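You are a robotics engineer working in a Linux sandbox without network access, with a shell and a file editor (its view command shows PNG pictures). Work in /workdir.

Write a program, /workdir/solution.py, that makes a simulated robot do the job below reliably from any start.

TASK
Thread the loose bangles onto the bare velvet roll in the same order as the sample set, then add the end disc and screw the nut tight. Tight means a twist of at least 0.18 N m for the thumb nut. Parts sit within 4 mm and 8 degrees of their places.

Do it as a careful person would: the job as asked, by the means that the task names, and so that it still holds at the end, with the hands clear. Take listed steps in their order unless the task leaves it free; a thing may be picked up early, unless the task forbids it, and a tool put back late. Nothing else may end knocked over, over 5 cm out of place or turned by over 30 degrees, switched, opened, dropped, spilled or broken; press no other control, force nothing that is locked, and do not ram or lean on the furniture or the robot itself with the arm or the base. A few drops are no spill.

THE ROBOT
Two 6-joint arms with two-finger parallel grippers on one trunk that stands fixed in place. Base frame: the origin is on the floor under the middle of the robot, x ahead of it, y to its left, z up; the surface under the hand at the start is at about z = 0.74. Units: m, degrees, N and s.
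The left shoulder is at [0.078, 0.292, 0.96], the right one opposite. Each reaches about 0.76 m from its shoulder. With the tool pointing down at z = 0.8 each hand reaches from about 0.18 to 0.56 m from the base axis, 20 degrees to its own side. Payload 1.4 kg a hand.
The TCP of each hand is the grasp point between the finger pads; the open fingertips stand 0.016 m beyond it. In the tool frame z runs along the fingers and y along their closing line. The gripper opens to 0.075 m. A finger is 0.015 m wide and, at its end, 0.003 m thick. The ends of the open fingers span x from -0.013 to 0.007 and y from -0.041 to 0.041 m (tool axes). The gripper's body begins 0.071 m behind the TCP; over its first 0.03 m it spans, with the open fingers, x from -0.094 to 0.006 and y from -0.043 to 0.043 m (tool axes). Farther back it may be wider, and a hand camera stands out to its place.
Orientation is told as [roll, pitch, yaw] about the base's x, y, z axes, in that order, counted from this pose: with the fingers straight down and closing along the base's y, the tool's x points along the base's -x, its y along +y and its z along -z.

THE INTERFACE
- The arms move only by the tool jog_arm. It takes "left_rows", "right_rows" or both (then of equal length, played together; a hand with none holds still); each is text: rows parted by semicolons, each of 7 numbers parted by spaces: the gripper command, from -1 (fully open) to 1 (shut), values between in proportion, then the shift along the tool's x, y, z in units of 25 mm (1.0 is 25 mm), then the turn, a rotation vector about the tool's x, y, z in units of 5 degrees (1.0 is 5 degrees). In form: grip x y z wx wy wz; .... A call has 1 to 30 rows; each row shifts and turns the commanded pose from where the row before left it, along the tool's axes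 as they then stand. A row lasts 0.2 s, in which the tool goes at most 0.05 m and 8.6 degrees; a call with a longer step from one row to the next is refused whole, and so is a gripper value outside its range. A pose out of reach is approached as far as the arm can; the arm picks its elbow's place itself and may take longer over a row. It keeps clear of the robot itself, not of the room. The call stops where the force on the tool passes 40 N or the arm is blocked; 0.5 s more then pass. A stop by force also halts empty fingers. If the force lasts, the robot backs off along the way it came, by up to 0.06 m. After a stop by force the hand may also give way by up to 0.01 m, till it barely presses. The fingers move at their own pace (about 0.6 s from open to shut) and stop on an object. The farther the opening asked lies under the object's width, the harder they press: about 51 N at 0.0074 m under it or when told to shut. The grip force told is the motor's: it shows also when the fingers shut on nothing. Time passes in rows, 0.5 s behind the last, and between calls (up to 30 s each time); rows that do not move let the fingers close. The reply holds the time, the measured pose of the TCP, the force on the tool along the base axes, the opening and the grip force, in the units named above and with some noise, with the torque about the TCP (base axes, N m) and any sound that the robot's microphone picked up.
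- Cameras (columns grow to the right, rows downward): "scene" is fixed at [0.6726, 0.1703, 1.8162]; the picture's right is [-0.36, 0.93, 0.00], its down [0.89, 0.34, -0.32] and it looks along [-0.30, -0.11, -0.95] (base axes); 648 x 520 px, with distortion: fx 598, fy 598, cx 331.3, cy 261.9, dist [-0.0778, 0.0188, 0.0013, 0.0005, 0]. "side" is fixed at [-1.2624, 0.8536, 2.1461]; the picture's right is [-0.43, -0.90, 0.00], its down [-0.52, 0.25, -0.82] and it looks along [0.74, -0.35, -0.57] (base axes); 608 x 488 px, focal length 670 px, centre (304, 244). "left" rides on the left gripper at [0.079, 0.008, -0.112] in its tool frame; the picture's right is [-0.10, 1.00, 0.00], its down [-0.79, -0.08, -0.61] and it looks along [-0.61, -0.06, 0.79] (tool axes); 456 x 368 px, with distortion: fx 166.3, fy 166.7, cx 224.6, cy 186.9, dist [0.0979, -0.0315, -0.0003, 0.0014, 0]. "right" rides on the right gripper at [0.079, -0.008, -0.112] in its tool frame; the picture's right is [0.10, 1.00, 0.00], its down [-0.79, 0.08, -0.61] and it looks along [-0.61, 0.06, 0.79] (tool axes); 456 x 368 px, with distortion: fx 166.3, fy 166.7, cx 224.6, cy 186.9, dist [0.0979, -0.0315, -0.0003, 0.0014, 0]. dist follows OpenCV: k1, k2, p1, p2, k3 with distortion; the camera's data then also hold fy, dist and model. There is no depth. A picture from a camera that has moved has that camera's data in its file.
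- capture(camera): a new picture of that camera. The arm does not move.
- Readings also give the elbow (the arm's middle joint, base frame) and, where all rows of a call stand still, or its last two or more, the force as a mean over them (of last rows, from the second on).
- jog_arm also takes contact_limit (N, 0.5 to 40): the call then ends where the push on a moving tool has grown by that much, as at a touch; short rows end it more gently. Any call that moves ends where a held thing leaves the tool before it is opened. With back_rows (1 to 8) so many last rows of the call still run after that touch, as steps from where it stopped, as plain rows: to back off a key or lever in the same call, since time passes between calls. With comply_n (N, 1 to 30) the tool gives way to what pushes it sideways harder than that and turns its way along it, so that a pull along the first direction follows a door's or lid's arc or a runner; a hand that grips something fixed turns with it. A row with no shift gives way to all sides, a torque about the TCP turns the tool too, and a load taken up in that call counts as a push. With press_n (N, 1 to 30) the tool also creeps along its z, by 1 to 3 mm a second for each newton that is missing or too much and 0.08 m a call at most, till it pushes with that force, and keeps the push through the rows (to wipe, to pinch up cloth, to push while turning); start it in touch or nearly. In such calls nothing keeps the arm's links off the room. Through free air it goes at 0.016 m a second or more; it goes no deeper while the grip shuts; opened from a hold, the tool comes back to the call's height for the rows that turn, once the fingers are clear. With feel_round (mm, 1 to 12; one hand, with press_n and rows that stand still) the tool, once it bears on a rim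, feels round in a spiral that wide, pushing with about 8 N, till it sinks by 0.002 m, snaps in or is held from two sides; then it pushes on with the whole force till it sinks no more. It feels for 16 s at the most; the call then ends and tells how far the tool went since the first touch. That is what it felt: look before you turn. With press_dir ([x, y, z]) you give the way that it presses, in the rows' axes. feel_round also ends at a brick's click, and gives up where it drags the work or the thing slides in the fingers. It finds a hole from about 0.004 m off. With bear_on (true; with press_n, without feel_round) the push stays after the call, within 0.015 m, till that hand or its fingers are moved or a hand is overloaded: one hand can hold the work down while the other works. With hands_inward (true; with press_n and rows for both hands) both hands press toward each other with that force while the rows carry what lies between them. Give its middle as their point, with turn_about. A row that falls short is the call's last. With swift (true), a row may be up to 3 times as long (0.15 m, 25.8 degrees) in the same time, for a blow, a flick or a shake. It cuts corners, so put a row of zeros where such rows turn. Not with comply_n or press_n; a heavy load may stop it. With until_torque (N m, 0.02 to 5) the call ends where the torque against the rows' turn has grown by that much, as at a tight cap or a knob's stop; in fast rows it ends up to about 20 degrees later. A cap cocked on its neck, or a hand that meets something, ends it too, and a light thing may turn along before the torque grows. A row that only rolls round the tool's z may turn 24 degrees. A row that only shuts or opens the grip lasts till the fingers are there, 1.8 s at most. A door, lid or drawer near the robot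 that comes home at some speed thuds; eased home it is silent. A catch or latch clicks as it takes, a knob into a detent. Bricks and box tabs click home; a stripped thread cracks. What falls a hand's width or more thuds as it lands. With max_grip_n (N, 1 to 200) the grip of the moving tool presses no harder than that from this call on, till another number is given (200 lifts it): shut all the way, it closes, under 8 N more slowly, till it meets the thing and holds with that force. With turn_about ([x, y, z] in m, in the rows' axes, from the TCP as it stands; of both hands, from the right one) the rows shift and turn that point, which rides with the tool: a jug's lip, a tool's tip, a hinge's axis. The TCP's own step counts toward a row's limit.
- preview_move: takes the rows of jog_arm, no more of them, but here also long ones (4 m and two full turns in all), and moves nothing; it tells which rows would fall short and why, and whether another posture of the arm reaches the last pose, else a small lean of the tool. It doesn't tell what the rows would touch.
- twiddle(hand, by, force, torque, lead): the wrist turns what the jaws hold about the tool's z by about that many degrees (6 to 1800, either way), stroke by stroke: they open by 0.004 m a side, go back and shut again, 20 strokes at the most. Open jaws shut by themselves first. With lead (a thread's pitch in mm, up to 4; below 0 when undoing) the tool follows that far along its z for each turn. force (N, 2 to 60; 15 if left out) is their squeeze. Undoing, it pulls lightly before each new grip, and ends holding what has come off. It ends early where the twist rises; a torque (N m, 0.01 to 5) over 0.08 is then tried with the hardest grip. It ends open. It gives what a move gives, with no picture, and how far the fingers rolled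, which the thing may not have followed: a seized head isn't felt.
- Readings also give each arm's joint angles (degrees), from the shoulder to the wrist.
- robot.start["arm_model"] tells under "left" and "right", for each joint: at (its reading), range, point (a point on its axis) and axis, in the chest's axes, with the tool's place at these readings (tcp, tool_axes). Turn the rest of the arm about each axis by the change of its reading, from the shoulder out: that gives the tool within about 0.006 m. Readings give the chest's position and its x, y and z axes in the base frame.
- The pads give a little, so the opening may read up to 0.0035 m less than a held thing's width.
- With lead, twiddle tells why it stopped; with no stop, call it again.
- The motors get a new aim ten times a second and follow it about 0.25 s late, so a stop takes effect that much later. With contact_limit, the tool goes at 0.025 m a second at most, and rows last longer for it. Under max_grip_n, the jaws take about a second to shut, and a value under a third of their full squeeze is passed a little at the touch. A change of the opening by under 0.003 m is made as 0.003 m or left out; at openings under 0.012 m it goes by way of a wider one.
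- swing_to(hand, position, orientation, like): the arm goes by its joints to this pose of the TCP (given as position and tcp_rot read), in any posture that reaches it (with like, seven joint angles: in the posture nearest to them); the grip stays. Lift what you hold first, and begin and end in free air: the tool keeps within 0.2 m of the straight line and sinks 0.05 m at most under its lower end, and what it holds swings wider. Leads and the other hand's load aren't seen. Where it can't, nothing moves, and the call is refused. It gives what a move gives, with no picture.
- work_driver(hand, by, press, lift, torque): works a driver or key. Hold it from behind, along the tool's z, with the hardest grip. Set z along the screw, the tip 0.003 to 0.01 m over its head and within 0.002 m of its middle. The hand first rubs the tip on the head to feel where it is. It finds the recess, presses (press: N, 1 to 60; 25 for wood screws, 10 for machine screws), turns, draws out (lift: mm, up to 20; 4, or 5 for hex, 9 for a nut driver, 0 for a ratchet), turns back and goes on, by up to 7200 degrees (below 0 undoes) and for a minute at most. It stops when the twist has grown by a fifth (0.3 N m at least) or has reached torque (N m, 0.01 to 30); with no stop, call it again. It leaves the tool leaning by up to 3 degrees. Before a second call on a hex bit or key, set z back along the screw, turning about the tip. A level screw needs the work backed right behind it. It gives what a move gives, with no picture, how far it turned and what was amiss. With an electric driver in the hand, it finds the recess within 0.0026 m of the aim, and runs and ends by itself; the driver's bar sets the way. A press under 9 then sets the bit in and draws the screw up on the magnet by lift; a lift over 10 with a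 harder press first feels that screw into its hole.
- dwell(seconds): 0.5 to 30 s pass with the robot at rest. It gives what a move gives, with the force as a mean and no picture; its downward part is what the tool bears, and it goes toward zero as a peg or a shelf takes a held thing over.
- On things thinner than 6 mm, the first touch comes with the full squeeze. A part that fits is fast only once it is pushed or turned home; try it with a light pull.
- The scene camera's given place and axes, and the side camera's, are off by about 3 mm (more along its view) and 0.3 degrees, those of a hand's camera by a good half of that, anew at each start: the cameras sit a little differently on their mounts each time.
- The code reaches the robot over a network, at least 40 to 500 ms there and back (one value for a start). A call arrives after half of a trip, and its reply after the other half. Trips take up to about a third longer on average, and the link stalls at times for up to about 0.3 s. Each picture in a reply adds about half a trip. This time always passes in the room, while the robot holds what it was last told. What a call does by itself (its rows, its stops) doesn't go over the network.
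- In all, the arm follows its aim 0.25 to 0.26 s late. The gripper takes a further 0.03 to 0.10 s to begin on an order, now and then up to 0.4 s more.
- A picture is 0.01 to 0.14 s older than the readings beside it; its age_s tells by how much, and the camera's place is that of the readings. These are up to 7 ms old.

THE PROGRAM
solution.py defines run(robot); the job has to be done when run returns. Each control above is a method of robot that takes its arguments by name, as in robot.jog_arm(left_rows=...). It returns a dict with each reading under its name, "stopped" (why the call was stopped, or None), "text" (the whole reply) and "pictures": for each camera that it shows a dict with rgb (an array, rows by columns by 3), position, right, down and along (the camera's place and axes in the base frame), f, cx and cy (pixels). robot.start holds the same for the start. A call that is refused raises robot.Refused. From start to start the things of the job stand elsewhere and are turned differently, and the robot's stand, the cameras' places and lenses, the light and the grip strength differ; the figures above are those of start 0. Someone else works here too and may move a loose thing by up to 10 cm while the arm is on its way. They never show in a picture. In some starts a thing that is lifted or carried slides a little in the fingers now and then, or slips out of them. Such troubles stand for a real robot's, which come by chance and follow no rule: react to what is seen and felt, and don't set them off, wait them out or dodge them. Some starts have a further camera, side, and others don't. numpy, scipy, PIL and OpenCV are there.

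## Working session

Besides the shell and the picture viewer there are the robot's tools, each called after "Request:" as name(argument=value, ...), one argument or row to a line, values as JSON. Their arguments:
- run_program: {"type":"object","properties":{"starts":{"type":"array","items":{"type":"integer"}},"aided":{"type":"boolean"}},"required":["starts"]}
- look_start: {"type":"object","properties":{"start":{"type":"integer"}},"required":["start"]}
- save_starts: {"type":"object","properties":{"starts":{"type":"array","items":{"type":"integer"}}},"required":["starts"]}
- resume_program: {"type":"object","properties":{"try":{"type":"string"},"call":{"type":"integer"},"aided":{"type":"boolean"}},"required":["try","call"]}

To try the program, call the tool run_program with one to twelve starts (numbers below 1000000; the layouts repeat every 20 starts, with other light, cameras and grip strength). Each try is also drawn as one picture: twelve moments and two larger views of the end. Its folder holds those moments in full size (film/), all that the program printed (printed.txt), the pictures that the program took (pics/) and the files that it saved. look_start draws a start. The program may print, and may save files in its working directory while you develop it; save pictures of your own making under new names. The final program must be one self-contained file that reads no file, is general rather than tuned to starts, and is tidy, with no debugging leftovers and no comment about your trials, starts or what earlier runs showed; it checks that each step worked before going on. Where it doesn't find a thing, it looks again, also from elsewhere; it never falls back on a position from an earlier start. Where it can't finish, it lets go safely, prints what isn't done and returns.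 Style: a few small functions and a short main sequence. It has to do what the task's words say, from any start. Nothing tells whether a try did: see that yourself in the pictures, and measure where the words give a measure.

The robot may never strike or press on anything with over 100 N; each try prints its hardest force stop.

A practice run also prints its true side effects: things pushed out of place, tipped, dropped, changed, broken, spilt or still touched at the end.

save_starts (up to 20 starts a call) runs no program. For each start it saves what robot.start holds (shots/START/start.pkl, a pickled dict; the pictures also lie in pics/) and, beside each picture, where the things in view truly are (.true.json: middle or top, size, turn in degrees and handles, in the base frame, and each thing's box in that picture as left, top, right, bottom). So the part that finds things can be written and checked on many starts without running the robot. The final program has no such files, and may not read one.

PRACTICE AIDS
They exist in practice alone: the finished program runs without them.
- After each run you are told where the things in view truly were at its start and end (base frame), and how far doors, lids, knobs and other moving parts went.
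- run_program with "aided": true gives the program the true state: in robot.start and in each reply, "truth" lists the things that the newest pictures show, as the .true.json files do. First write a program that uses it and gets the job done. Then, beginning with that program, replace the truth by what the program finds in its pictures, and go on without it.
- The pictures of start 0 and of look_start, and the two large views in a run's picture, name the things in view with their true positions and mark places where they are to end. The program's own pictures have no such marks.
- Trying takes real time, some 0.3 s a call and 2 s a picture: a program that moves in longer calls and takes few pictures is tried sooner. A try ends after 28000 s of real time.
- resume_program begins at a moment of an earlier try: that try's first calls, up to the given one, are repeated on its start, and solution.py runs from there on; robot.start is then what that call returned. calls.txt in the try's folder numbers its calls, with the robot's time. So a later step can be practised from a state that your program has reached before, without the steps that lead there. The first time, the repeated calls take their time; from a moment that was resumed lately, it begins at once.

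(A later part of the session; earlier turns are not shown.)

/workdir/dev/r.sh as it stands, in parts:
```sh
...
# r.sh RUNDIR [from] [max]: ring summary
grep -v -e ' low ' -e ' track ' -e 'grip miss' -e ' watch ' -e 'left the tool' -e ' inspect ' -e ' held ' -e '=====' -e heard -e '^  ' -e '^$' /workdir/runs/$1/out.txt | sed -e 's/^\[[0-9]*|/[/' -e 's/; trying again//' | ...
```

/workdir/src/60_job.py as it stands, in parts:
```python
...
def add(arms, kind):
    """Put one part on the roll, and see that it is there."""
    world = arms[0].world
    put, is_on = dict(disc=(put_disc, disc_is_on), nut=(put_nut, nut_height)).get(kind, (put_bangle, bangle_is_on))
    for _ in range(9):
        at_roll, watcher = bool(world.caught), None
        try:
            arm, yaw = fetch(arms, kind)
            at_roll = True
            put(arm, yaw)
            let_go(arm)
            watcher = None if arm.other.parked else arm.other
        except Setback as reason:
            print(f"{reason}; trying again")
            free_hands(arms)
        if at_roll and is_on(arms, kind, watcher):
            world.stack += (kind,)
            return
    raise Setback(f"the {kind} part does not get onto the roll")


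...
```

Request:
run_program(
  starts=[601,604,607,608,613,614,616,619,340,343,350,355],
  aided=true,
)

```text
start 601: the program ran to its end; ended at 2601 s after 1047 calls; force stops 0; side effects: none; picture: runs/030_start601/film.png
truly, at the start (base frame, m): bare bangle roll middle [0.397, 0.064, 0.841], turned -113.0 degrees; gold chain bangle middle [0.212, -0.189, 0.756], turned 35.0 degrees; teal silk bangle middle [0.357, 0.311, 0.757], turned -91.0 degrees; pearl bangle middle [0.335, -0.355, 0.751], turned -168.0 degrees; blue silk bangle middle [0.214, 0.1, 0.757], turned -89.0 degrees; green silk bangle middle [0.206, 0.009, 0.756], turned -179.0 degrees; broad ruby bangle middle [0.506, 0.214, 0.762], turned 28.0 degrees; green silk bangle middle [0.44, 0.422, 0.745], turned -100.0 degrees; blue silk bangle middle [0.329, -0.155, 0.757], turned -74.0 degrees; pearl bangle middle [0.355, 0.216, 0.756], turned -91.0 degrees; teal silk bangle middle [0.213, -0.286, 0.757], turned 0.0 degrees; gold chain bangle middle [0.212, 0.237, 0.756], turned 70.0 degrees; end disc middle [0.34, 0.424, 0.745], turned -73.0 degrees; thumb nut middle [0.278, -0.007, 0.761], turned -74.0 degrees; sample bangle set middle [0.446, -0.206, 0.847], turned -91.0 degrees; bangle set board middle [0.351, 0.011, 0.745], turned -91.0 degrees
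truly, at the end (base frame, m): bare bangle roll middle [0.374, 0.058, 0.841], turned -157.0 degrees; gold chain bangle middle [0.374, 0.058, 0.778], turned 11.0 degrees; teal silk bangle middle [0.374, 0.057, 0.789], turned -141.0 degrees; pearl bangle middle [0.335, -0.355, 0.751], turned -167.0 degrees; blue silk bangle middle [0.214, 0.1, 0.757], turned -89.0 degrees; green silk bangle middle [0.206, 0.009, 0.756], turned -179.0 degrees; broad ruby bangle middle [0.508, 0.214, 0.762], turned 28.0 degrees; green silk bangle middle [0.373, 0.058, 0.822], turned -168.0 degrees; blue silk bangle middle [0.373, 0.057, 0.811], turned -83.0 degrees; pearl bangle middle [0.374, 0.058, 0.8], turned -122.0 degrees; teal silk bangle middle [0.213, -0.286, 0.757], turned 0.0 degrees; gold chain bangle middle [0.212, 0.237, 0.756], turned 70.0 degrees; end disc middle [0.34, 0.424, 0.745], turned -73.0 degrees; thumb nut middle [0.278, -0.007, 0.761], turned -74.0 degrees; bangle set board middle [0.351, 0.011, 0.745], turned -91.0 degrees

start 604: the program ran to its end; ended at 2601 s after 1135 calls; force stops 1, the hardest at 40 N; side effects: none; picture: runs/030_start604/film.png
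truly, at the start (base frame, m): bare bangle roll middle [0.375, 0.075, 0.841], turned -90.0 degrees; gold chain bangle middle [0.236, -0.128, 0.756], turned -177.0 degrees; teal silk bangle middle [0.347, 0.416, 0.757], turned -86.0 degrees; pearl bangle middle [0.407, -0.291, 0.752], turned -95.0 degrees; blue silk bangle middle [0.302, 0.194, 0.757], turned 3.0 degrees; green silk bangle middle [0.203, 0.047, 0.756], turned -88.0 degrees; broad ruby bangle middle [0.445, 0.244, 0.763], turned 119.0 degrees; green silk bangle middle [0.232, 0.472, 0.745], turned -109.0 degrees; blue silk bangle middle [0.245, -0.035, 0.757], turned -90.0 degrees; pearl bangle middle [0.325, 0.306, 0.756], turned -169.0 degrees; teal silk bangle middle [0.207, -0.222, 0.757], turned -55.0 degrees; gold chain bangle middle [0.245, 0.28, 0.756], turned -90.0 degrees; end disc middle [0.443, 0.473, 0.745], turned 92.0 degrees; thumb nut middle [0.318, -0.018, 0.761], turned 65.0 degrees; sample bangle set middle [0.444, -0.14, 0.847], turned -90.0 degrees; bangle set board middle [0.345, 0.075, 0.745], turned -90.0 degrees
truly, at the end (base frame, m): bare bangle roll middle [0.331, 0.109, 0.841], turned -91.0 degrees; gold chain bangle middle [0.33, 0.11, 0.778], turned -146.0 degrees; teal silk bangle middle [0.33, 0.109, 0.789], turned -148.0 degrees; pearl bangle middle [0.407, -0.292, 0.751], turned -95.0 degrees; blue silk bangle middle [0.298, 0.201, 0.757], turned 1.0 degrees; green silk bangle middle [0.203, 0.047, 0.756], turned -88.0 degrees; broad ruby bangle middle [0.445, 0.244, 0.763], turned 119.0 degrees; green silk bangle middle [0.32, 0.112, 0.899], turned -115.0 degrees; blue silk bangle middle [0.332, 0.109, 0.811], turned -52.0 degrees; pearl bangle middle [0.331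, 0.109, 0.8], turned 136.0 degrees; teal silk bangle middle [0.207, -0.222, 0.757], turned -55.0 degrees; gold chain bangle middle [0.246, 0.279, 0.756], turned -90.0 degrees; end disc middle [0.443, 0.473, 0.745], turned 92.0 degrees; thumb nut middle [0.318, -0.018, 0.761], turned 65.0 degrees

start 607: the program ran to its end; ended at 2602 s after 1218 calls; force stops 0; side effects: none; picture: runs/030_start607/film.png
truly, at the start (base frame, m): bare bangle roll middle [0.495, -0.164, 0.841], turned 151.0 degrees; gold chain bangle middle [0.345, -0.33, 0.756], turned -90.0 degrees; teal silk bangle middle [0.508, 0.268, 0.746], turned 118.0 degrees; pearl bangle middle [0.511, -0.525, 0.745], turned -94.0 degrees; blue silk bangle middle [0.308, -0.045, 0.757], turned -126.0 degrees; green silk bangle middle [0.439, -0.376, 0.756], turned -8.0 degrees; broad ruby bangle middle [0.563, -0.006, 0.763], turned 26.0 degrees; green silk bangle middle [0.409, 0.266, 0.745], turned 84.0 degrees; blue silk bangle middle [0.367, -0.244, 0.757], turned -177.0 degrees; pearl bangle middle [0.432, -0.009, 0.756], turned -27.0 degrees; teal silk bangle middle [0.326, -0.428, 0.757], turned 72.0 degrees; gold chain bangle middle [0.345, 0.08, 0.756], turned -90.0 degrees; end disc middle [0.545, 0.175, 0.756], turned -90.0 degrees; thumb nut middle [0.384, -0.145, 0.761], turned 15.0 degrees; sample bangle set middle [0.544, -0.34, 0.847], turned -90.0 degrees; bangle set board middle [0.445, -0.125, 0.745], turned -90.0 degrees
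truly, at the end (base frame, m): bare bangle roll middle [0.491, -0.175, 0.841], turned 147.0 degrees; gold chain bangle middle [0.49, -0.175, 0.778], turned -32.0 degrees; teal silk bangle middle [0.508, 0.268, 0.746], turned 118.0 degrees; pearl bangle middle [0.491, -0.175, 0.799], turned -89.0 degrees; blue silk bangle middle [0.491, -0.175, 0.81], turned -154.0 degrees; green silk bangle middle [0.491, -0.175, 0.821], turned -6.0 degrees; broad ruby bangle middle [0.492, -0.175, 0.838], turned 13.0 degrees; green silk bangle middle [0.491, -0.177, 0.898], turned 55.0 degrees; blue silk bangle middle [0.367, -0.244, 0.757], turned -177.0 degrees; pearl bangle middle [0.432, -0.009, 0.756], turned -26.0 degrees; teal silk bangle middle [0.49, -0.176, 0.789], turned 88.0 degrees; gold chain bangle middle [0.436, -0.034, 0.763], turned -84.0 degrees; end disc middle [0.545, 0.175, 0.756], turned -90.0 degrees; thumb nut middle [0.384, -0.145, 0.761], turned 15.0 degrees; sample bangle set middle [0.544, -0.34, 0.847], turned -90.0 degrees; bangle set board middle [0.445, -0.125, 0.745], turned -90.0 degrees

start 608: the program ran to its end; ended at 2602 s after 1236 calls; force stops 0; side effects: none; picture: runs/030_start608/film.png
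truly, at the start (base frame, m): bare bangle roll middle [0.386, 0.129, 0.841], turned 5.0 degrees; gold chain bangle middle [0.332, -0.051, 0.756], turned -174.0 degrees; teal silk bangle middle [0.43, 0.475, 0.746], turned 151.0 degrees; pearl bangle middle [0.433, -0.256, 0.756], turned -99.0 degrees; blue silk bangle middle [0.251, 0.191, 0.757], turned -40.0 degrees; green silk bangle middle [0.307, -0.175, 0.756], turned -12.0 degrees; broad ruby bangle middle [0.504, 0.229, 0.76], turned -112.0 degrees; green silk bangle middle [0.237, 0.469, 0.745], turned 93.0 degrees; blue silk bangle middle [0.224, 0.005, 0.757], turned 76.0 degrees; pearl bangle middle [0.399, 0.244, 0.756], turned -173.0 degrees; teal silk bangle middle [0.218, -0.223, 0.757], turned -168.0 degrees; gold chain bangle middle [0.281, 0.317, 0.756], turned -85.0 degrees; end disc middle [0.412, 0.347, 0.756], turned 49.0 degrees; thumb nut middle [0.241, 0.117, 0.761], turned 10.0 degrees; sample bangle set middle [0.444, -0.14, 0.847], turned -90.0 degrees; bangle set board middle [0.345, 0.075, 0.745], turned -90.0 degrees
truly, at the end (base frame, m): bare bangle roll middle [0.347, 0.153, 0.841], turned -42.0 degrees; gold chain bangle middle [0.347, 0.152, 0.778], turned 157.0 degrees; teal silk bangle middle [0.347, 0.152, 0.789], turned 66.0 degrees; pearl bangle middle [0.433, -0.256, 0.756], turned -99.0 degrees; blue silk bangle middle [0.251, 0.191, 0.757], turned -41.0 degrees; green silk bangle middle [0.307, -0.175, 0.756], turned -12.0 degrees; broad ruby bangle middle [0.353, 0.148, 0.905], turned -134.0 degrees; green silk bangle middle [0.347, 0.152, 0.822], turned 49.0 degrees; blue silk bangle middle [0.346, 0.153, 0.811], turned 47.0 degrees; pearl bangle middle [0.347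, 0.152, 0.8], turned 127.0 degrees; teal silk bangle middle [0.218, -0.223, 0.757], turned -168.0 degrees; gold chain bangle middle [0.281, 0.317, 0.756], turned -85.0 degrees; end disc middle [0.412, 0.347, 0.756], turned 49.0 degrees; thumb nut middle [0.241, 0.117, 0.761], turned 10.0 degrees; bangle set board middle [0.345, 0.075, 0.745], turned -90.0 degrees; sample bangle set middle [0.444, -0.14, 0.847], turned -90.0 degrees

start 613: the program ran to its end; ended at 2602 s after 1278 calls; force stops 1, the hardest at 40 N; side effects: none; picture: runs/030_start613/film.png
truly, at the start (base frame, m): bare bangle roll middle [0.423, -0.085, 0.841], turned -91.0 degrees; gold chain bangle middle [0.278, -0.275, 0.756], turned 102.0 degrees; teal silk bangle middle [0.29, 0.225, 0.757], turned 83.0 degrees; pearl bangle middle [0.405, -0.424, 0.756], turned 126.0 degrees; blue silk bangle middle [0.296, 0.028, 0.757], turned -91.0 degrees; green silk bangle middle [0.389, -0.289, 0.756], turned -91.0 degrees; broad ruby bangle middle [0.476, 0.048, 0.763], turned 84.0 degrees; green silk bangle middle [0.38, 0.325, 0.745], turned -28.0 degrees; blue silk bangle middle [0.248, -0.137, 0.757], turned -82.0 degrees; pearl bangle middle [0.397, 0.121, 0.756], turned -91.0 degrees; teal silk bangle middle [0.249, -0.42, 0.754], turned 166.0 degrees; gold chain bangle middle [0.311, 0.125, 0.756], turned -118.0 degrees; end disc middle [0.499, 0.214, 0.756], turned -91.0 degrees; thumb nut middle [0.324, -0.036, 0.761], turned -82.0 degrees; bangle set board middle [0.393, -0.084, 0.745], turned -91.0 degrees; sample bangle set middle [0.488, -0.301, 0.847], turned -91.0 degrees
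truly, at the end (base frame, m): bare bangle roll middle [0.32, -0.167, 0.841], turned -39.0 degrees; gold chain bangle middle [0.319, -0.167, 0.778], turned 41.0 degrees; teal silk bangle middle [0.319, -0.168, 0.789], turned 40.0 degrees; pearl bangle middle [0.373, 0.035, 0.756], turned -169.0 degrees; blue silk bangle middle [0.296, 0.027, 0.757], turned -91.0 degrees; green silk bangle middle [0.389, -0.29, 0.756], turned -91.0 degrees; broad ruby bangle middle [0.476, 0.048, 0.763], turned 84.0 degrees; green silk bangle middle [0.38, 0.325, 0.745], turned -28.0 degrees; blue silk bangle middle [0.223, -0.137, 0.752], turned -105.0 degrees; pearl bangle middle [0.318, -0.168, 0.897], turned -112.0 degrees; teal silk bangle middle [0.248, -0.421, 0.754], turned 165.0 degrees; gold chain bangle middle [0.329, -0.254, 0.756], turned -57.0 degrees; end disc middle [0.499, 0.213, 0.756], turned -91.0 degrees; thumb nut middle [0.318, -0.031, 0.761], turned -74.0 degrees; sample bangle set middle [0.488, -0.301, 0.847], turned -91.0 degrees

start 614: the program ran to its end; ended at 2606 s after 1152 calls; force stops 0; side effects: none; picture: runs/030_start614/film.png
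truly, at the start (base frame, m): bare bangle roll middle [0.423, -0.057, 0.841], turned -136.0 degrees; gold chain bangle middle [0.266, -0.104, 0.756], turned 86.0 degrees; teal silk bangle middle [0.411, 0.258, 0.757], turned 99.0 degrees; pearl bangle middle [0.457, -0.4, 0.756], turned -157.0 degrees; blue silk bangle middle [0.244, -0.012, 0.756], turned 8.0 degrees; green silk bangle middle [0.305, -0.376, 0.756], turned -89.0 degrees; broad ruby bangle middle [0.54, 0.138, 0.763], turned -113.0 degrees; green silk bangle middle [0.282, 0.266, 0.756], turned 92.0 degrees; blue silk bangle middle [0.318, -0.187, 0.757], turned 0.0 degrees; pearl bangle middle [0.407, 0.118, 0.756], turned 5.0 degrees; teal silk bangle middle [0.257, -0.281, 0.757], turned -3.0 degrees; gold chain bangle middle [0.279, 0.112, 0.756], turned 1.0 degrees; end disc middle [0.495, 0.225, 0.756], turned -90.0 degrees; thumb nut middle [0.409, -0.166, 0.761], turned -96.0 degrees; sample bangle set middle [0.494, -0.29, 0.847], turned -90.0 degrees; bangle set board middle [0.395, -0.075, 0.745], turned -90.0 degrees
truly, at the end (base frame, m): bare bangle roll middle [0.423, -0.057, 0.841], turned -136.0 degrees; gold chain bangle middle [0.424, -0.057, 0.898], turned 46.0 degrees; teal silk bangle middle [0.424, -0.058, 0.789], turned 66.0 degrees; pearl bangle middle [0.424, -0.058, 0.876], turned -56.0 degrees; blue silk bangle middle [0.424, -0.057, 0.865], turned -11.0 degrees; green silk bangle middle [0.424, -0.057, 0.821], turned -8.0 degrees; broad ruby bangle middle [0.423, -0.057, 0.838], turned -143.0 degrees; green silk bangle middle [0.424, -0.057, 0.855], turned 105.0 degrees; blue silk bangle middle [0.423, -0.057, 0.81], turned 7.0 degrees; pearl bangle middle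 [0.424, -0.057, 0.799], turned -15.0 degrees; teal silk bangle middle [0.423, -0.057, 0.887], turned -35.0 degrees; gold chain bangle middle [0.423, -0.057, 0.778], turned -26.0 degrees; end disc middle [0.423, -0.058, 0.92], turned -123.0 degrees; thumb nut middle [0.411, -0.069, 0.936], turned -127.0 degrees; bangle set board middle [0.395, -0.075, 0.745], turned -90.0 degrees; sample bangle set middle [0.494, -0.29, 0.847], turned -90.0 degrees

start 616: the program ran to its end; ended at 2601 s after 1143 calls; force stops 2, the hardest at 40 N; side effects: none; picture: runs/030_start616/film.png
truly, at the start (base frame, m): bare bangle roll middle [0.49, -0.037, 0.841], turned -150.0 degrees; gold chain bangle middle [0.345, -0.18, 0.756], turned -90.0 degrees; teal silk bangle middle [0.404, 0.424, 0.746], turned -72.0 degrees; pearl bangle middle [0.479, -0.326, 0.755], turned -44.0 degrees; blue silk bangle middle [0.471, 0.131, 0.757], turned -155.0 degrees; green silk bangle middle [0.445, -0.18, 0.756], turned -90.0 degrees; broad ruby bangle middle [0.607, 0.148, 0.759], turned 5.0 degrees; green silk bangle middle [0.323, 0.335, 0.756], turned 94.0 degrees; blue silk bangle middle [0.345, -0.085, 0.757], turned -90.0 degrees; pearl bangle middle [0.446, 0.27, 0.756], turned 0.0 degrees; teal silk bangle middle [0.324, -0.32, 0.757], turned 18.0 degrees; gold chain bangle middle [0.328, 0.191, 0.756], turned -139.0 degrees; end disc middle [0.535, 0.376, 0.755], turned -10.0 degrees; thumb nut middle [0.373, 0.044, 0.761], turned -149.0 degrees; bangle set board middle [0.445, 0.025, 0.745], turned -90.0 degrees; sample bangle set middle [0.544, -0.19, 0.847], turned -90.0 degrees
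truly, at the end (base frame, m): bare bangle roll middle [0.354, 0.131, 0.841], turned -105.0 degrees; gold chain bangle middle [0.367, -0.159, 0.756], turned -112.0 degrees; teal silk bangle middle [0.404, 0.424, 0.746], turned -72.0 degrees; pearl bangle middle [0.353, 0.134, 0.898], turned 91.0 degrees; blue silk bangle middle [0.472, 0.132, 0.757], turned -155.0 degrees; green silk bangle middle [0.445, -0.18, 0.756], turned -90.0 degrees; broad ruby bangle middle [0.608, 0.148, 0.759], turned 5.0 degrees; green silk bangle middle [0.324, 0.335, 0.756], turned 94.0 degrees; blue silk bangle middle [0.34, -0.086, 0.757], turned -93.0 degrees; pearl bangle middle [0.442, 0.076, 0.756], turned -164.0 degrees; teal silk bangle middle [0.355, 0.131, 0.789], turned 129.0 degrees; gold chain bangle middle [0.355, 0.131, 0.778], turned -112.0 degrees; end disc middle [0.535, 0.377, 0.754], turned -11.0 degrees; thumb nut middle [0.368, 0.051, 0.761], turned -158.0 degrees; sample bangle set middle [0.544, -0.19, 0.847], turned -90.0 degrees; bangle set board middle [0.445, 0.025, 0.745], turned -90.0 degrees

start 619: the program ran to its end; ended at 567 s after 215 calls; force stops 0; side effects: none; picture: runs/030_start619/film.png
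truly, at the start (base frame, m): bare bangle roll middle [0.396, 0.103, 0.841], turned 135.0 degrees; gold chain bangle middle [0.205, -0.148, 0.756], turned 90.0 degrees; teal silk bangle middle [0.389, 0.474, 0.746], turned -173.0 degrees; pearl bangle middle [0.341, -0.325, 0.745], turned -76.0 degrees; blue silk bangle middle [0.245, 0.185, 0.757], turned -90.0 degrees; green silk bangle middle [0.222, -0.047, 0.756], turned -88.0 degrees; broad ruby bangle middle [0.507, 0.255, 0.759], turned -20.0 degrees; green silk bangle middle [0.27, 0.48, 0.745], turned 9.0 degrees; blue silk bangle middle [0.399, -0.023, 0.757], turned -82.0 degrees; pearl bangle middle [0.325, 0.287, 0.756], turned 75.0 degrees; teal silk bangle middle [0.208, -0.284, 0.753], turned 167.0 degrees; gold chain bangle middle [0.216, 0.356, 0.756], turned -2.0 degrees; end disc middle [0.445, 0.375, 0.756], turned -90.0 degrees; thumb nut middle [0.269, 0.071, 0.761], turned 74.0 degrees; sample bangle set middle [0.444, -0.14, 0.847], turned -90.0 degrees; bangle set board middle [0.345, 0.075, 0.745], turned -90.0 degrees
truly, at the end (base frame, m): bare bangle roll middle [0.396, 0.103, 0.841], turned 135.0 degrees; gold chain bangle middle [0.205, -0.148, 0.756], turned 90.0 degrees; teal silk bangle middle [0.389, 0.474, 0.746], turned -173.0 degrees; pearl bangle middle [0.341, -0.325, 0.745], turned -76.0 degrees; blue silk bangle middle [0.245, 0.185, 0.757], turned -90.0 degrees; green silk bangle middle [0.222, -0.047, 0.756], turned -88.0 degrees; broad ruby bangle middle [0.507, 0.255, 0.759], turned -20.0 degrees; green silk bangle middle [0.27, 0.48, 0.745], turned 9.0 degrees; blue silk bangle middle [0.399, -0.023, 0.757], turned -82.0 degrees; pearl bangle middle [0.325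, 0.287, 0.756], turned 75.0 degrees; teal silk bangle middle [0.208, -0.284, 0.753], turned 167.0 degrees; gold chain bangle middle [0.216, 0.356, 0.756], turned -2.0 degrees; end disc middle [0.445, 0.375, 0.756], turned -90.0 degrees; thumb nut middle [0.269, 0.071, 0.761], turned 74.0 degrees

start 340: the program ran to its end; ended at 1145 s after 645 calls; force stops 0; side effects: none; picture: runs/030_start340/film.png
truly, at the start (base frame, m): bare bangle roll middle [0.375, 0.025, 0.841], turned -90.0 degrees; gold chain bangle middle [0.238, -0.109, 0.756], turned -123.0 degrees; teal silk bangle middle [0.321, 0.429, 0.746], turned 128.0 degrees; pearl bangle middle [0.352, -0.334, 0.753], turned -178.0 degrees; blue silk bangle middle [0.268, 0.146, 0.757], turned -173.0 degrees; green silk bangle middle [0.345, -0.18, 0.756], turned -90.0 degrees; broad ruby bangle middle [0.498, 0.164, 0.762], turned 31.0 degrees; green silk bangle middle [0.245, 0.325, 0.756], turned -90.0 degrees; blue silk bangle middle [0.395, -0.076, 0.757], turned -2.0 degrees; pearl bangle middle [0.361, 0.165, 0.756], turned 161.0 degrees; teal silk bangle middle [0.245, -0.275, 0.757], turned -90.0 degrees; gold chain bangle middle [0.24, 0.245, 0.756], turned 98.0 degrees; end disc middle [0.424, 0.319, 0.756], turned 116.0 degrees; thumb nut middle [0.245, 0.025, 0.761], turned -90.0 degrees; sample bangle set middle [0.444, -0.19, 0.847], turned -90.0 degrees; bangle set board middle [0.345, 0.025, 0.745], turned -90.0 degrees
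truly, at the end (base frame, m): bare bangle roll middle [0.209, -0.048, 0.841], turned -60.0 degrees; gold chain bangle middle [0.252, -0.145, 0.756], turned -104.0 degrees; teal silk bangle middle [0.321, 0.429, 0.746], turned 128.0 degrees; pearl bangle middle [0.352, -0.335, 0.752], turned -178.0 degrees; blue silk bangle middle [0.268, 0.146, 0.757], turned -173.0 degrees; green silk bangle middle [0.345, -0.18, 0.756], turned -90.0 degrees; broad ruby bangle middle [0.499, 0.164, 0.761], turned 31.0 degrees; green silk bangle middle [0.245, 0.325, 0.756], turned -90.0 degrees; blue silk bangle middle [0.395, -0.076, 0.757], turned -2.0 degrees; pearl bangle middle [0.361, 0.165, 0.756], turned 161.0 degrees; teal silk bangle middle [0.245, -0.275, 0.757], turned -90.0 degrees; gold chain bangle middle [0.24, 0.245, 0.756], turned 98.0 degrees; end disc middle [0.209, -0.049, 0.918], turned 86.0 degrees; thumb nut middle [0.209, -0.048, 0.933], turned 96.0 degrees

start 343: the program ran to its end; ended at 1373 s after 654 calls; force stops 0; side effects: none; picture: runs/030_start343/film.png
truly, at the start (base frame, m): bare bangle roll middle [0.528, -0.065, 0.841], turned -89.0 degrees; gold chain bangle middle [0.377, -0.235, 0.756], turned 166.0 degrees; teal silk bangle middle [0.406, 0.323, 0.746], turned -72.0 degrees; pearl bangle middle [0.502, -0.366, 0.756], turned -89.0 degrees; blue silk bangle middle [0.359, -0.138, 0.757], turned -133.0 degrees; green silk bangle middle [0.501, -0.271, 0.756], turned -89.0 degrees; broad ruby bangle middle [0.587, 0.063, 0.763], turned 163.0 degrees; green silk bangle middle [0.393, 0.233, 0.756], turned -89.0 degrees; blue silk bangle middle [0.496, 0.05, 0.757], turned -3.0 degrees; pearl bangle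 middle [0.523, 0.164, 0.756], turned -52.0 degrees; teal silk bangle middle [0.349, -0.38, 0.755], turned 88.0 degrees; gold chain bangle middle [0.388, 0.057, 0.756], turned 98.0 degrees; end disc middle [0.576, 0.271, 0.756], turned -22.0 degrees; thumb nut middle [0.411, -0.025, 0.761], turned -116.0 degrees; bangle set board middle [0.498, -0.066, 0.745], turned -89.0 degrees; sample bangle set middle [0.6, -0.279, 0.847], turned -89.0 degrees
truly, at the end (base frame, m): bare bangle roll middle [0.526, -0.067, 0.841], turned -98.0 degrees; gold chain bangle middle [0.378, -0.236, 0.756], turned 166.0 degrees; teal silk bangle middle [0.406, 0.323, 0.746], turned -72.0 degrees; pearl bangle middle [0.502, -0.366, 0.756], turned -89.0 degrees; blue silk bangle middle [0.359, -0.138, 0.757], turned -133.0 degrees; green silk bangle middle [0.501, -0.271, 0.756], turned -89.0 degrees; broad ruby bangle middle [0.587, 0.062, 0.763], turned 163.0 degrees; green silk bangle middle [0.394, 0.233, 0.756], turned -89.0 degrees; blue silk bangle middle [0.496, 0.05, 0.757], turned -3.0 degrees; pearl bangle middle [0.524, 0.163, 0.756], turned -52.0 degrees; teal silk bangle middle [0.347, -0.38, 0.755], turned 88.0 degrees; gold chain bangle middle [0.388, 0.057, 0.756], turned 98.0 degrees; end disc middle [0.525, -0.067, 0.918], turned -103.0 degrees; thumb nut middle [0.526, -0.067, 0.933], turned -57.0 degrees; bangle set board middle [0.498, -0.066, 0.745], turned -89.0 degrees; sample bangle set middle [0.6, -0.279, 0.847], turned -89.0 degrees

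start 350: the program ran to its end; ended at 1224 s after 613 calls; force stops 0; side effects: none; picture: runs/030_start350/film.png
truly, at the start (base frame, m): bare bangle roll middle [0.525, -0.075, 0.841], turned -90.0 degrees; gold chain bangle middle [0.372, -0.293, 0.756], turned 170.0 degrees; teal silk bangle middle [0.55, 0.322, 0.746], turned 7.0 degrees; pearl bangle middle [0.561, -0.414, 0.756], turned 168.0 degrees; blue silk bangle middle [0.354, -0.016, 0.757], turned 91.0 degrees; green silk bangle middle [0.481, -0.282, 0.756], turned -67.0 degrees; broad ruby bangle middle [0.638, -0.048, 0.763], turned -40.0 degrees; green silk bangle middle [0.406, 0.235, 0.756], turned 8.0 degrees; blue silk bangle middle [0.395, -0.185, 0.757], turned -90.0 degrees; pearl bangle middle [0.502, 0.099, 0.756], turned -54.0 degrees; teal silk bangle middle [0.377, -0.428, 0.756], turned -87.0 degrees; gold chain bangle middle [0.352, 0.144, 0.756], turned 167.0 degrees; end disc middle [0.596, 0.2, 0.756], turned 82.0 degrees; thumb nut middle [0.419, -0.078, 0.761], turned -36.0 degrees; bangle set board middle [0.495, -0.075, 0.745], turned -90.0 degrees; sample bangle set middle [0.594, -0.29, 0.847], turned -90.0 degrees
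truly, at the end (base frame, m): bare bangle roll middle [0.528, -0.073, 0.841], turned -175.0 degrees; gold chain bangle middle [0.373, -0.292, 0.756], turned 170.0 degrees; teal silk bangle middle [0.55, 0.322, 0.746], turned 7.0 degrees; pearl bangle middle [0.562, -0.413, 0.756], turned 168.0 degrees; blue silk bangle middle [0.355, -0.015, 0.757], turned 91.0 degrees; green silk bangle middle [0.482, -0.281, 0.756], turned -67.0 degrees; broad ruby bangle middle [0.639, -0.047, 0.763], turned -40.0 degrees; green silk bangle middle [0.407, 0.236, 0.756], turned 8.0 degrees; blue silk bangle middle [0.396, -0.184, 0.757], turned -90.0 degrees; pearl bangle middle [0.503, 0.1, 0.756], turned -54.0 degrees; teal silk bangle middle [0.378, -0.429, 0.755], turned -87.0 degrees; gold chain bangle middle [0.353, 0.145, 0.756], turned 167.0 degrees; end disc middle [0.528, -0.072, 0.918], turned -41.0 degrees; thumb nut middle [0.528, -0.073, 0.933], turned -92.0 degrees

start 355: the program ran to its end; ended at 984 s after 589 calls; force stops 0; side effects: none; picture: runs/030_start355/film.png
truly, at the start (base frame, m): bare bangle roll middle [0.362, -0.08, 0.841], turned 96.0 degrees; gold chain bangle middle [0.387, -0.231, 0.756], turned 17.0 degrees; teal silk bangle middle [0.348, 0.163, 0.757], turned -176.0 degrees; pearl bangle middle [0.358, -0.471, 0.756], turned 29.0 degrees; blue silk bangle middle [0.227, -0.059, 0.757], turned 15.0 degrees; green silk bangle middle [0.345, -0.33, 0.756], turned -90.0 degrees; broad ruby bangle middle [0.476, -0.033, 0.763], turned -176.0 degrees; green silk bangle middle [0.247, 0.274, 0.745], turned -52.0 degrees; blue silk bangle middle [0.26, -0.222, 0.757], turned -81.0 degrees; pearl bangle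 middle [0.477, 0.181, 0.756], turned 125.0 degrees; teal silk bangle middle [0.209, -0.484, 0.753], turned 127.0 degrees; gold chain bangle middle [0.245, 0.08, 0.756], turned -90.0 degrees; end disc middle [0.368, 0.277, 0.745], turned -104.0 degrees; thumb nut middle [0.271, -0.154, 0.761], turned -21.0 degrees; bangle set board middle [0.345, -0.125, 0.745], turned -90.0 degrees; sample bangle set middle [0.444, -0.34, 0.847], turned -90.0 degrees
truly, at the end (base frame, m): bare bangle roll middle [0.364, -0.085, 0.841], turned 79.0 degrees; gold chain bangle middle [0.386, -0.231, 0.756], turned 17.0 degrees; teal silk bangle middle [0.347, 0.163, 0.757], turned -176.0 degrees; pearl bangle middle [0.357, -0.471, 0.756], turned 29.0 degrees; blue silk bangle middle [0.226, -0.059, 0.757], turned 15.0 degrees; green silk bangle middle [0.344, -0.33, 0.756], turned -90.0 degrees; broad ruby bangle middle [0.475, -0.033, 0.763], turned -176.0 degrees; green silk bangle middle [0.247, 0.274, 0.745], turned -52.0 degrees; blue silk bangle middle [0.259, -0.222, 0.757], turned -81.0 degrees; pearl bangle middle [0.476, 0.181, 0.756], turned 125.0 degrees; teal silk bangle middle [0.208, -0.484, 0.753], turned 127.0 degrees; gold chain bangle middle [0.244, 0.08, 0.756], turned -90.0 degrees; end disc middle [0.363, -0.084, 0.918], turned -168.0 degrees; thumb nut middle [0.364, -0.085, 0.933], turned 23.0 degrees; sample bangle set middle [0.443, -0.34, 0.847], turned -90.0 degrees
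```

```bash
cd /workdir
grep -c "LEFT" runs/030_*/out.txt | sed 's/runs.030_start//; s/.out.txt//' | tr '\n' ' '; echo; grep -h "RENEW\|REFUSED" runs/030_*/out.txt | cut -c1-120 | awk 'NR<=4'; grep -c "RENEW" runs/030_*/out.txt | sed 's/runs.030_start//; s/.out.txt//' | tr '\n' ' '; grep -h LEFT runs/030_*/out.txt | head -2 | cut -c1-260;  grep -v -e ' low ' -e ' track ' -e 'grip miss' -e ' watch ' -e RENEW -e ' inspect ' -e ' held ' -e heard -e LEFT runs/030_start601/out.txt | sed -e 's/^\[[0-9]*|/[/' -e 's/; trying again//' | cut -c1-200 | sed -n '4,34p'
```

```text
340:2 343:0 350:0 355:1 601:6 604:10 607:12 608:9 613:6 614:10 616:8 619:0 
[6|0|22] RENEW left [-1. -1. -1.] [ 0.1  0.3 -0.1] 0.8 s None
[9|1|28] RENEW left [1. 0. 0.] [-0.2 -0.2  0.4] 0.7 s None
[12|2|33] RENEW left [ 0. -0. -0.] [0. 0. 0.] 0.8 s None
[15|3|37] RENEW left [ 0. -0. -0.] [ 0.1 -0.1 -0.1] 0.8 s None
340:8 343:5 350:6 355:5 601:10 604:7 607:10 608:13 613:10 614:9 616:19 619:5 [521|68|864] LEFT right_rows stopped in row 5 (right hand): the held thing left the tool; the commanded pose is now the measured one
[625|83|1089] LEFT right_rows stopped in row 12 (right hand): the held thing left the tool; the commanded pose is now the measured one
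[18|176] ===== gold
[21|218] the gold part is not where it was
[23|265] a pose is out of reach
[29|341] the gold part is not where it was
[31|387] TEXT left hand out of reach, approached as far as the arm can: row 6 (row 6: the arm would meet the robot's body; short by 0.008 m and 1.0 degrees)
[31|388] the left arm stopped: it would meet the robot or leave its reach
[34|462] the gold part is not where it was
[52|622] map blue(0.22,0.10) blue(0.34,-0.16) disc(0.35,0.42) gold(0.22,-0.19) gold(0.22,0.24) green(0.21,0.01) green(0.45,0.42) nut(0.28,-0.01) pearl(0.34,-0.36) pearl(0.36,0.22) ruby(0.51,0.21) teal
[58|742] set down gold right [ 0.364 -0.068  0.756] -10.649
[63|820] cond gold 0 (+1.1 -2.2 +0.0)
[70|856] sunk gold 0.0 TRUE(+0.3 -2.2 +161.0) 1/0 g56.6
[71|862] check gold q0.68 gain -0.55 caught z144 tilt 16 q0.67 [(146, 17)]
[71|862] nudge 17.984 left 174.814 12.0 15.753
[76|901] spread 26:-0,+1,158T146/17 26:-1,+0,157T146/17 32:+0,+0,157 37:-0,+0,154 42:+0,+1,152 47:+1,+1,150T146/17 ([0.397, 0.064], 0)
[77|933] check gold q0.67 gain -0.49 caught z145 tilt 14 q0.68 [(146, 16)]
[77|933] nudge 17.96 left 179.316 12.0 13.947
[82|993] spread 26:+1,-1,160T146/16 26:+1,-1,158T146/16 32:+1,-1,155 37:+0,-1,153 42:+0,-1,150 47:-0,-1,146T146/15 ([0.397, 0.064], 0)
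[83|1025] check gold q0.67 gain -0.49 caught z145 tilt 13 q0.63 [(146, 15)]
[83|1025] nudge 17.641 right 0.792 24.0 13.156
[88|1074] spread 26:+1,-1,161T146/16 26:+1,-1,161T146/16 32:+1,-4,161 37:+1,-5,161 42:+2,-7,161 47:+2,-9,161T146/16 ([0.397, 0.064], 0)
[89|1091] check gold q0.68 gain -0.49 caught z145 tilt 14 q0.65 [(146, 16)]
[89|1091] nudge 17.76 left 175.893 12.0 14.315
[94|1139] spread 26:-0,-1,158T146/16 26:-0,-1,157T146/16 32:+0,-2,155 37:+1,-2,155 42:+2,-2,152 47:+2,-1,149T146/14 ([0.397, 0.064], 0)
[95|1171] check gold q0.68 gain -0.49 caught z145 tilt 13 q0.66 [(146, 14)]
[99|1211] cond gold 0 (+0.0 +0.0 +0.0)
[100|1231] stand left roll q0.76 (-11.9 -2.4 +0.8) [0.386, 0.061, 0.841]
[119|1391] the gold part cannot be centred over the roll
[119|1391] set down gold left [ 0.365 -0.066  0.756] 7.967
[120|1451] check gold q0.70 gain -0.49 caught z148 tilt 47 q0.21 []
[121|1454] check gold q0.72 gain -0.52 caught z148 tilt 49 q0.27 []
[122|1456] check gold q0.73 gain -0.53 caught z148 tilt 48 q0.29 []
```

```bash
cd /workdir; tail -12 runs/030_start619/out.txt | cut -c1-220
```

```text
[182|47|485] track left gold [0.214 0.354 0.758] tilt 9 gold q0.56 d (-0.5 +0.8 +1.1) tilt 7 T(-1.5 -2.4 +2.1) tilt 0 m1(-2.0 -1.0 -1.6)
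[184|48|488] track left gold [0.214 0.354 0.759] tilt 7 gold q0.59 d (+0.8 -0.4 -1.5) tilt 4 T(-1.8 -1.8 +2.7) tilt 0 m1(+0.9 +1.6 +2.1)
[186|49|490] track left gold [0.215 0.354 0.758] tilt 0 gold q0.00 d (+0.0 +0.0 +0.0) tilt 0 T(-1.4 -2.1 +2.0) tilt 0 m1(+0.4 +0.6 -0.8)
[190|50|501] inspect left gold [0.213 0.354 0.755] tilt 31 gold q0.60 d (+0.2 -0.3 -0.9) tilt 35 T(-2.7 -1.5 -0.6) tilt 0 
[190|50|501] the gold part is not where it was; trying again
[198|51|527] inspect left gold [ 0.203 -0.149  0.757] tilt 6 gold q0.56 d (+2.5 -0.0 +1.1) tilt 7 T(-2.1 -0.7 +1.2) tilt 0 
[201|52|533] track left gold [ 0.203 -0.149  0.757] tilt 6 gold q0.57 d (-2.3 +0.2 +1.3) tilt 6 T(-2.1 -0.7 +1.2) tilt 0 m1(+2.0 +1.6 +5.4)
[203|53|535] track left gold [ 0.202 -0.149  0.758] tilt 6 gold q0.31 d (+0.9 -0.2 -0.5) tilt 5 T(-3.4 -0.7 +1.9) tilt 0 m1(-2.4 -0.5 -1.6)
[207|54|543] inspect left gold [ 0.2   -0.148  0.758] tilt 26 gold q0.69 d (+0.2 +0.0 +1.2) tilt 28 T(-4.8 +0.2 +2.4) tilt 0 
[207|54|543] the gold part is not where it was; trying again
[209|54|548] Not finished: the gold part does not get onto the roll. On the roll: nothing; the nut is not tight.
[215|54|566] cpu 114 wall 849
```

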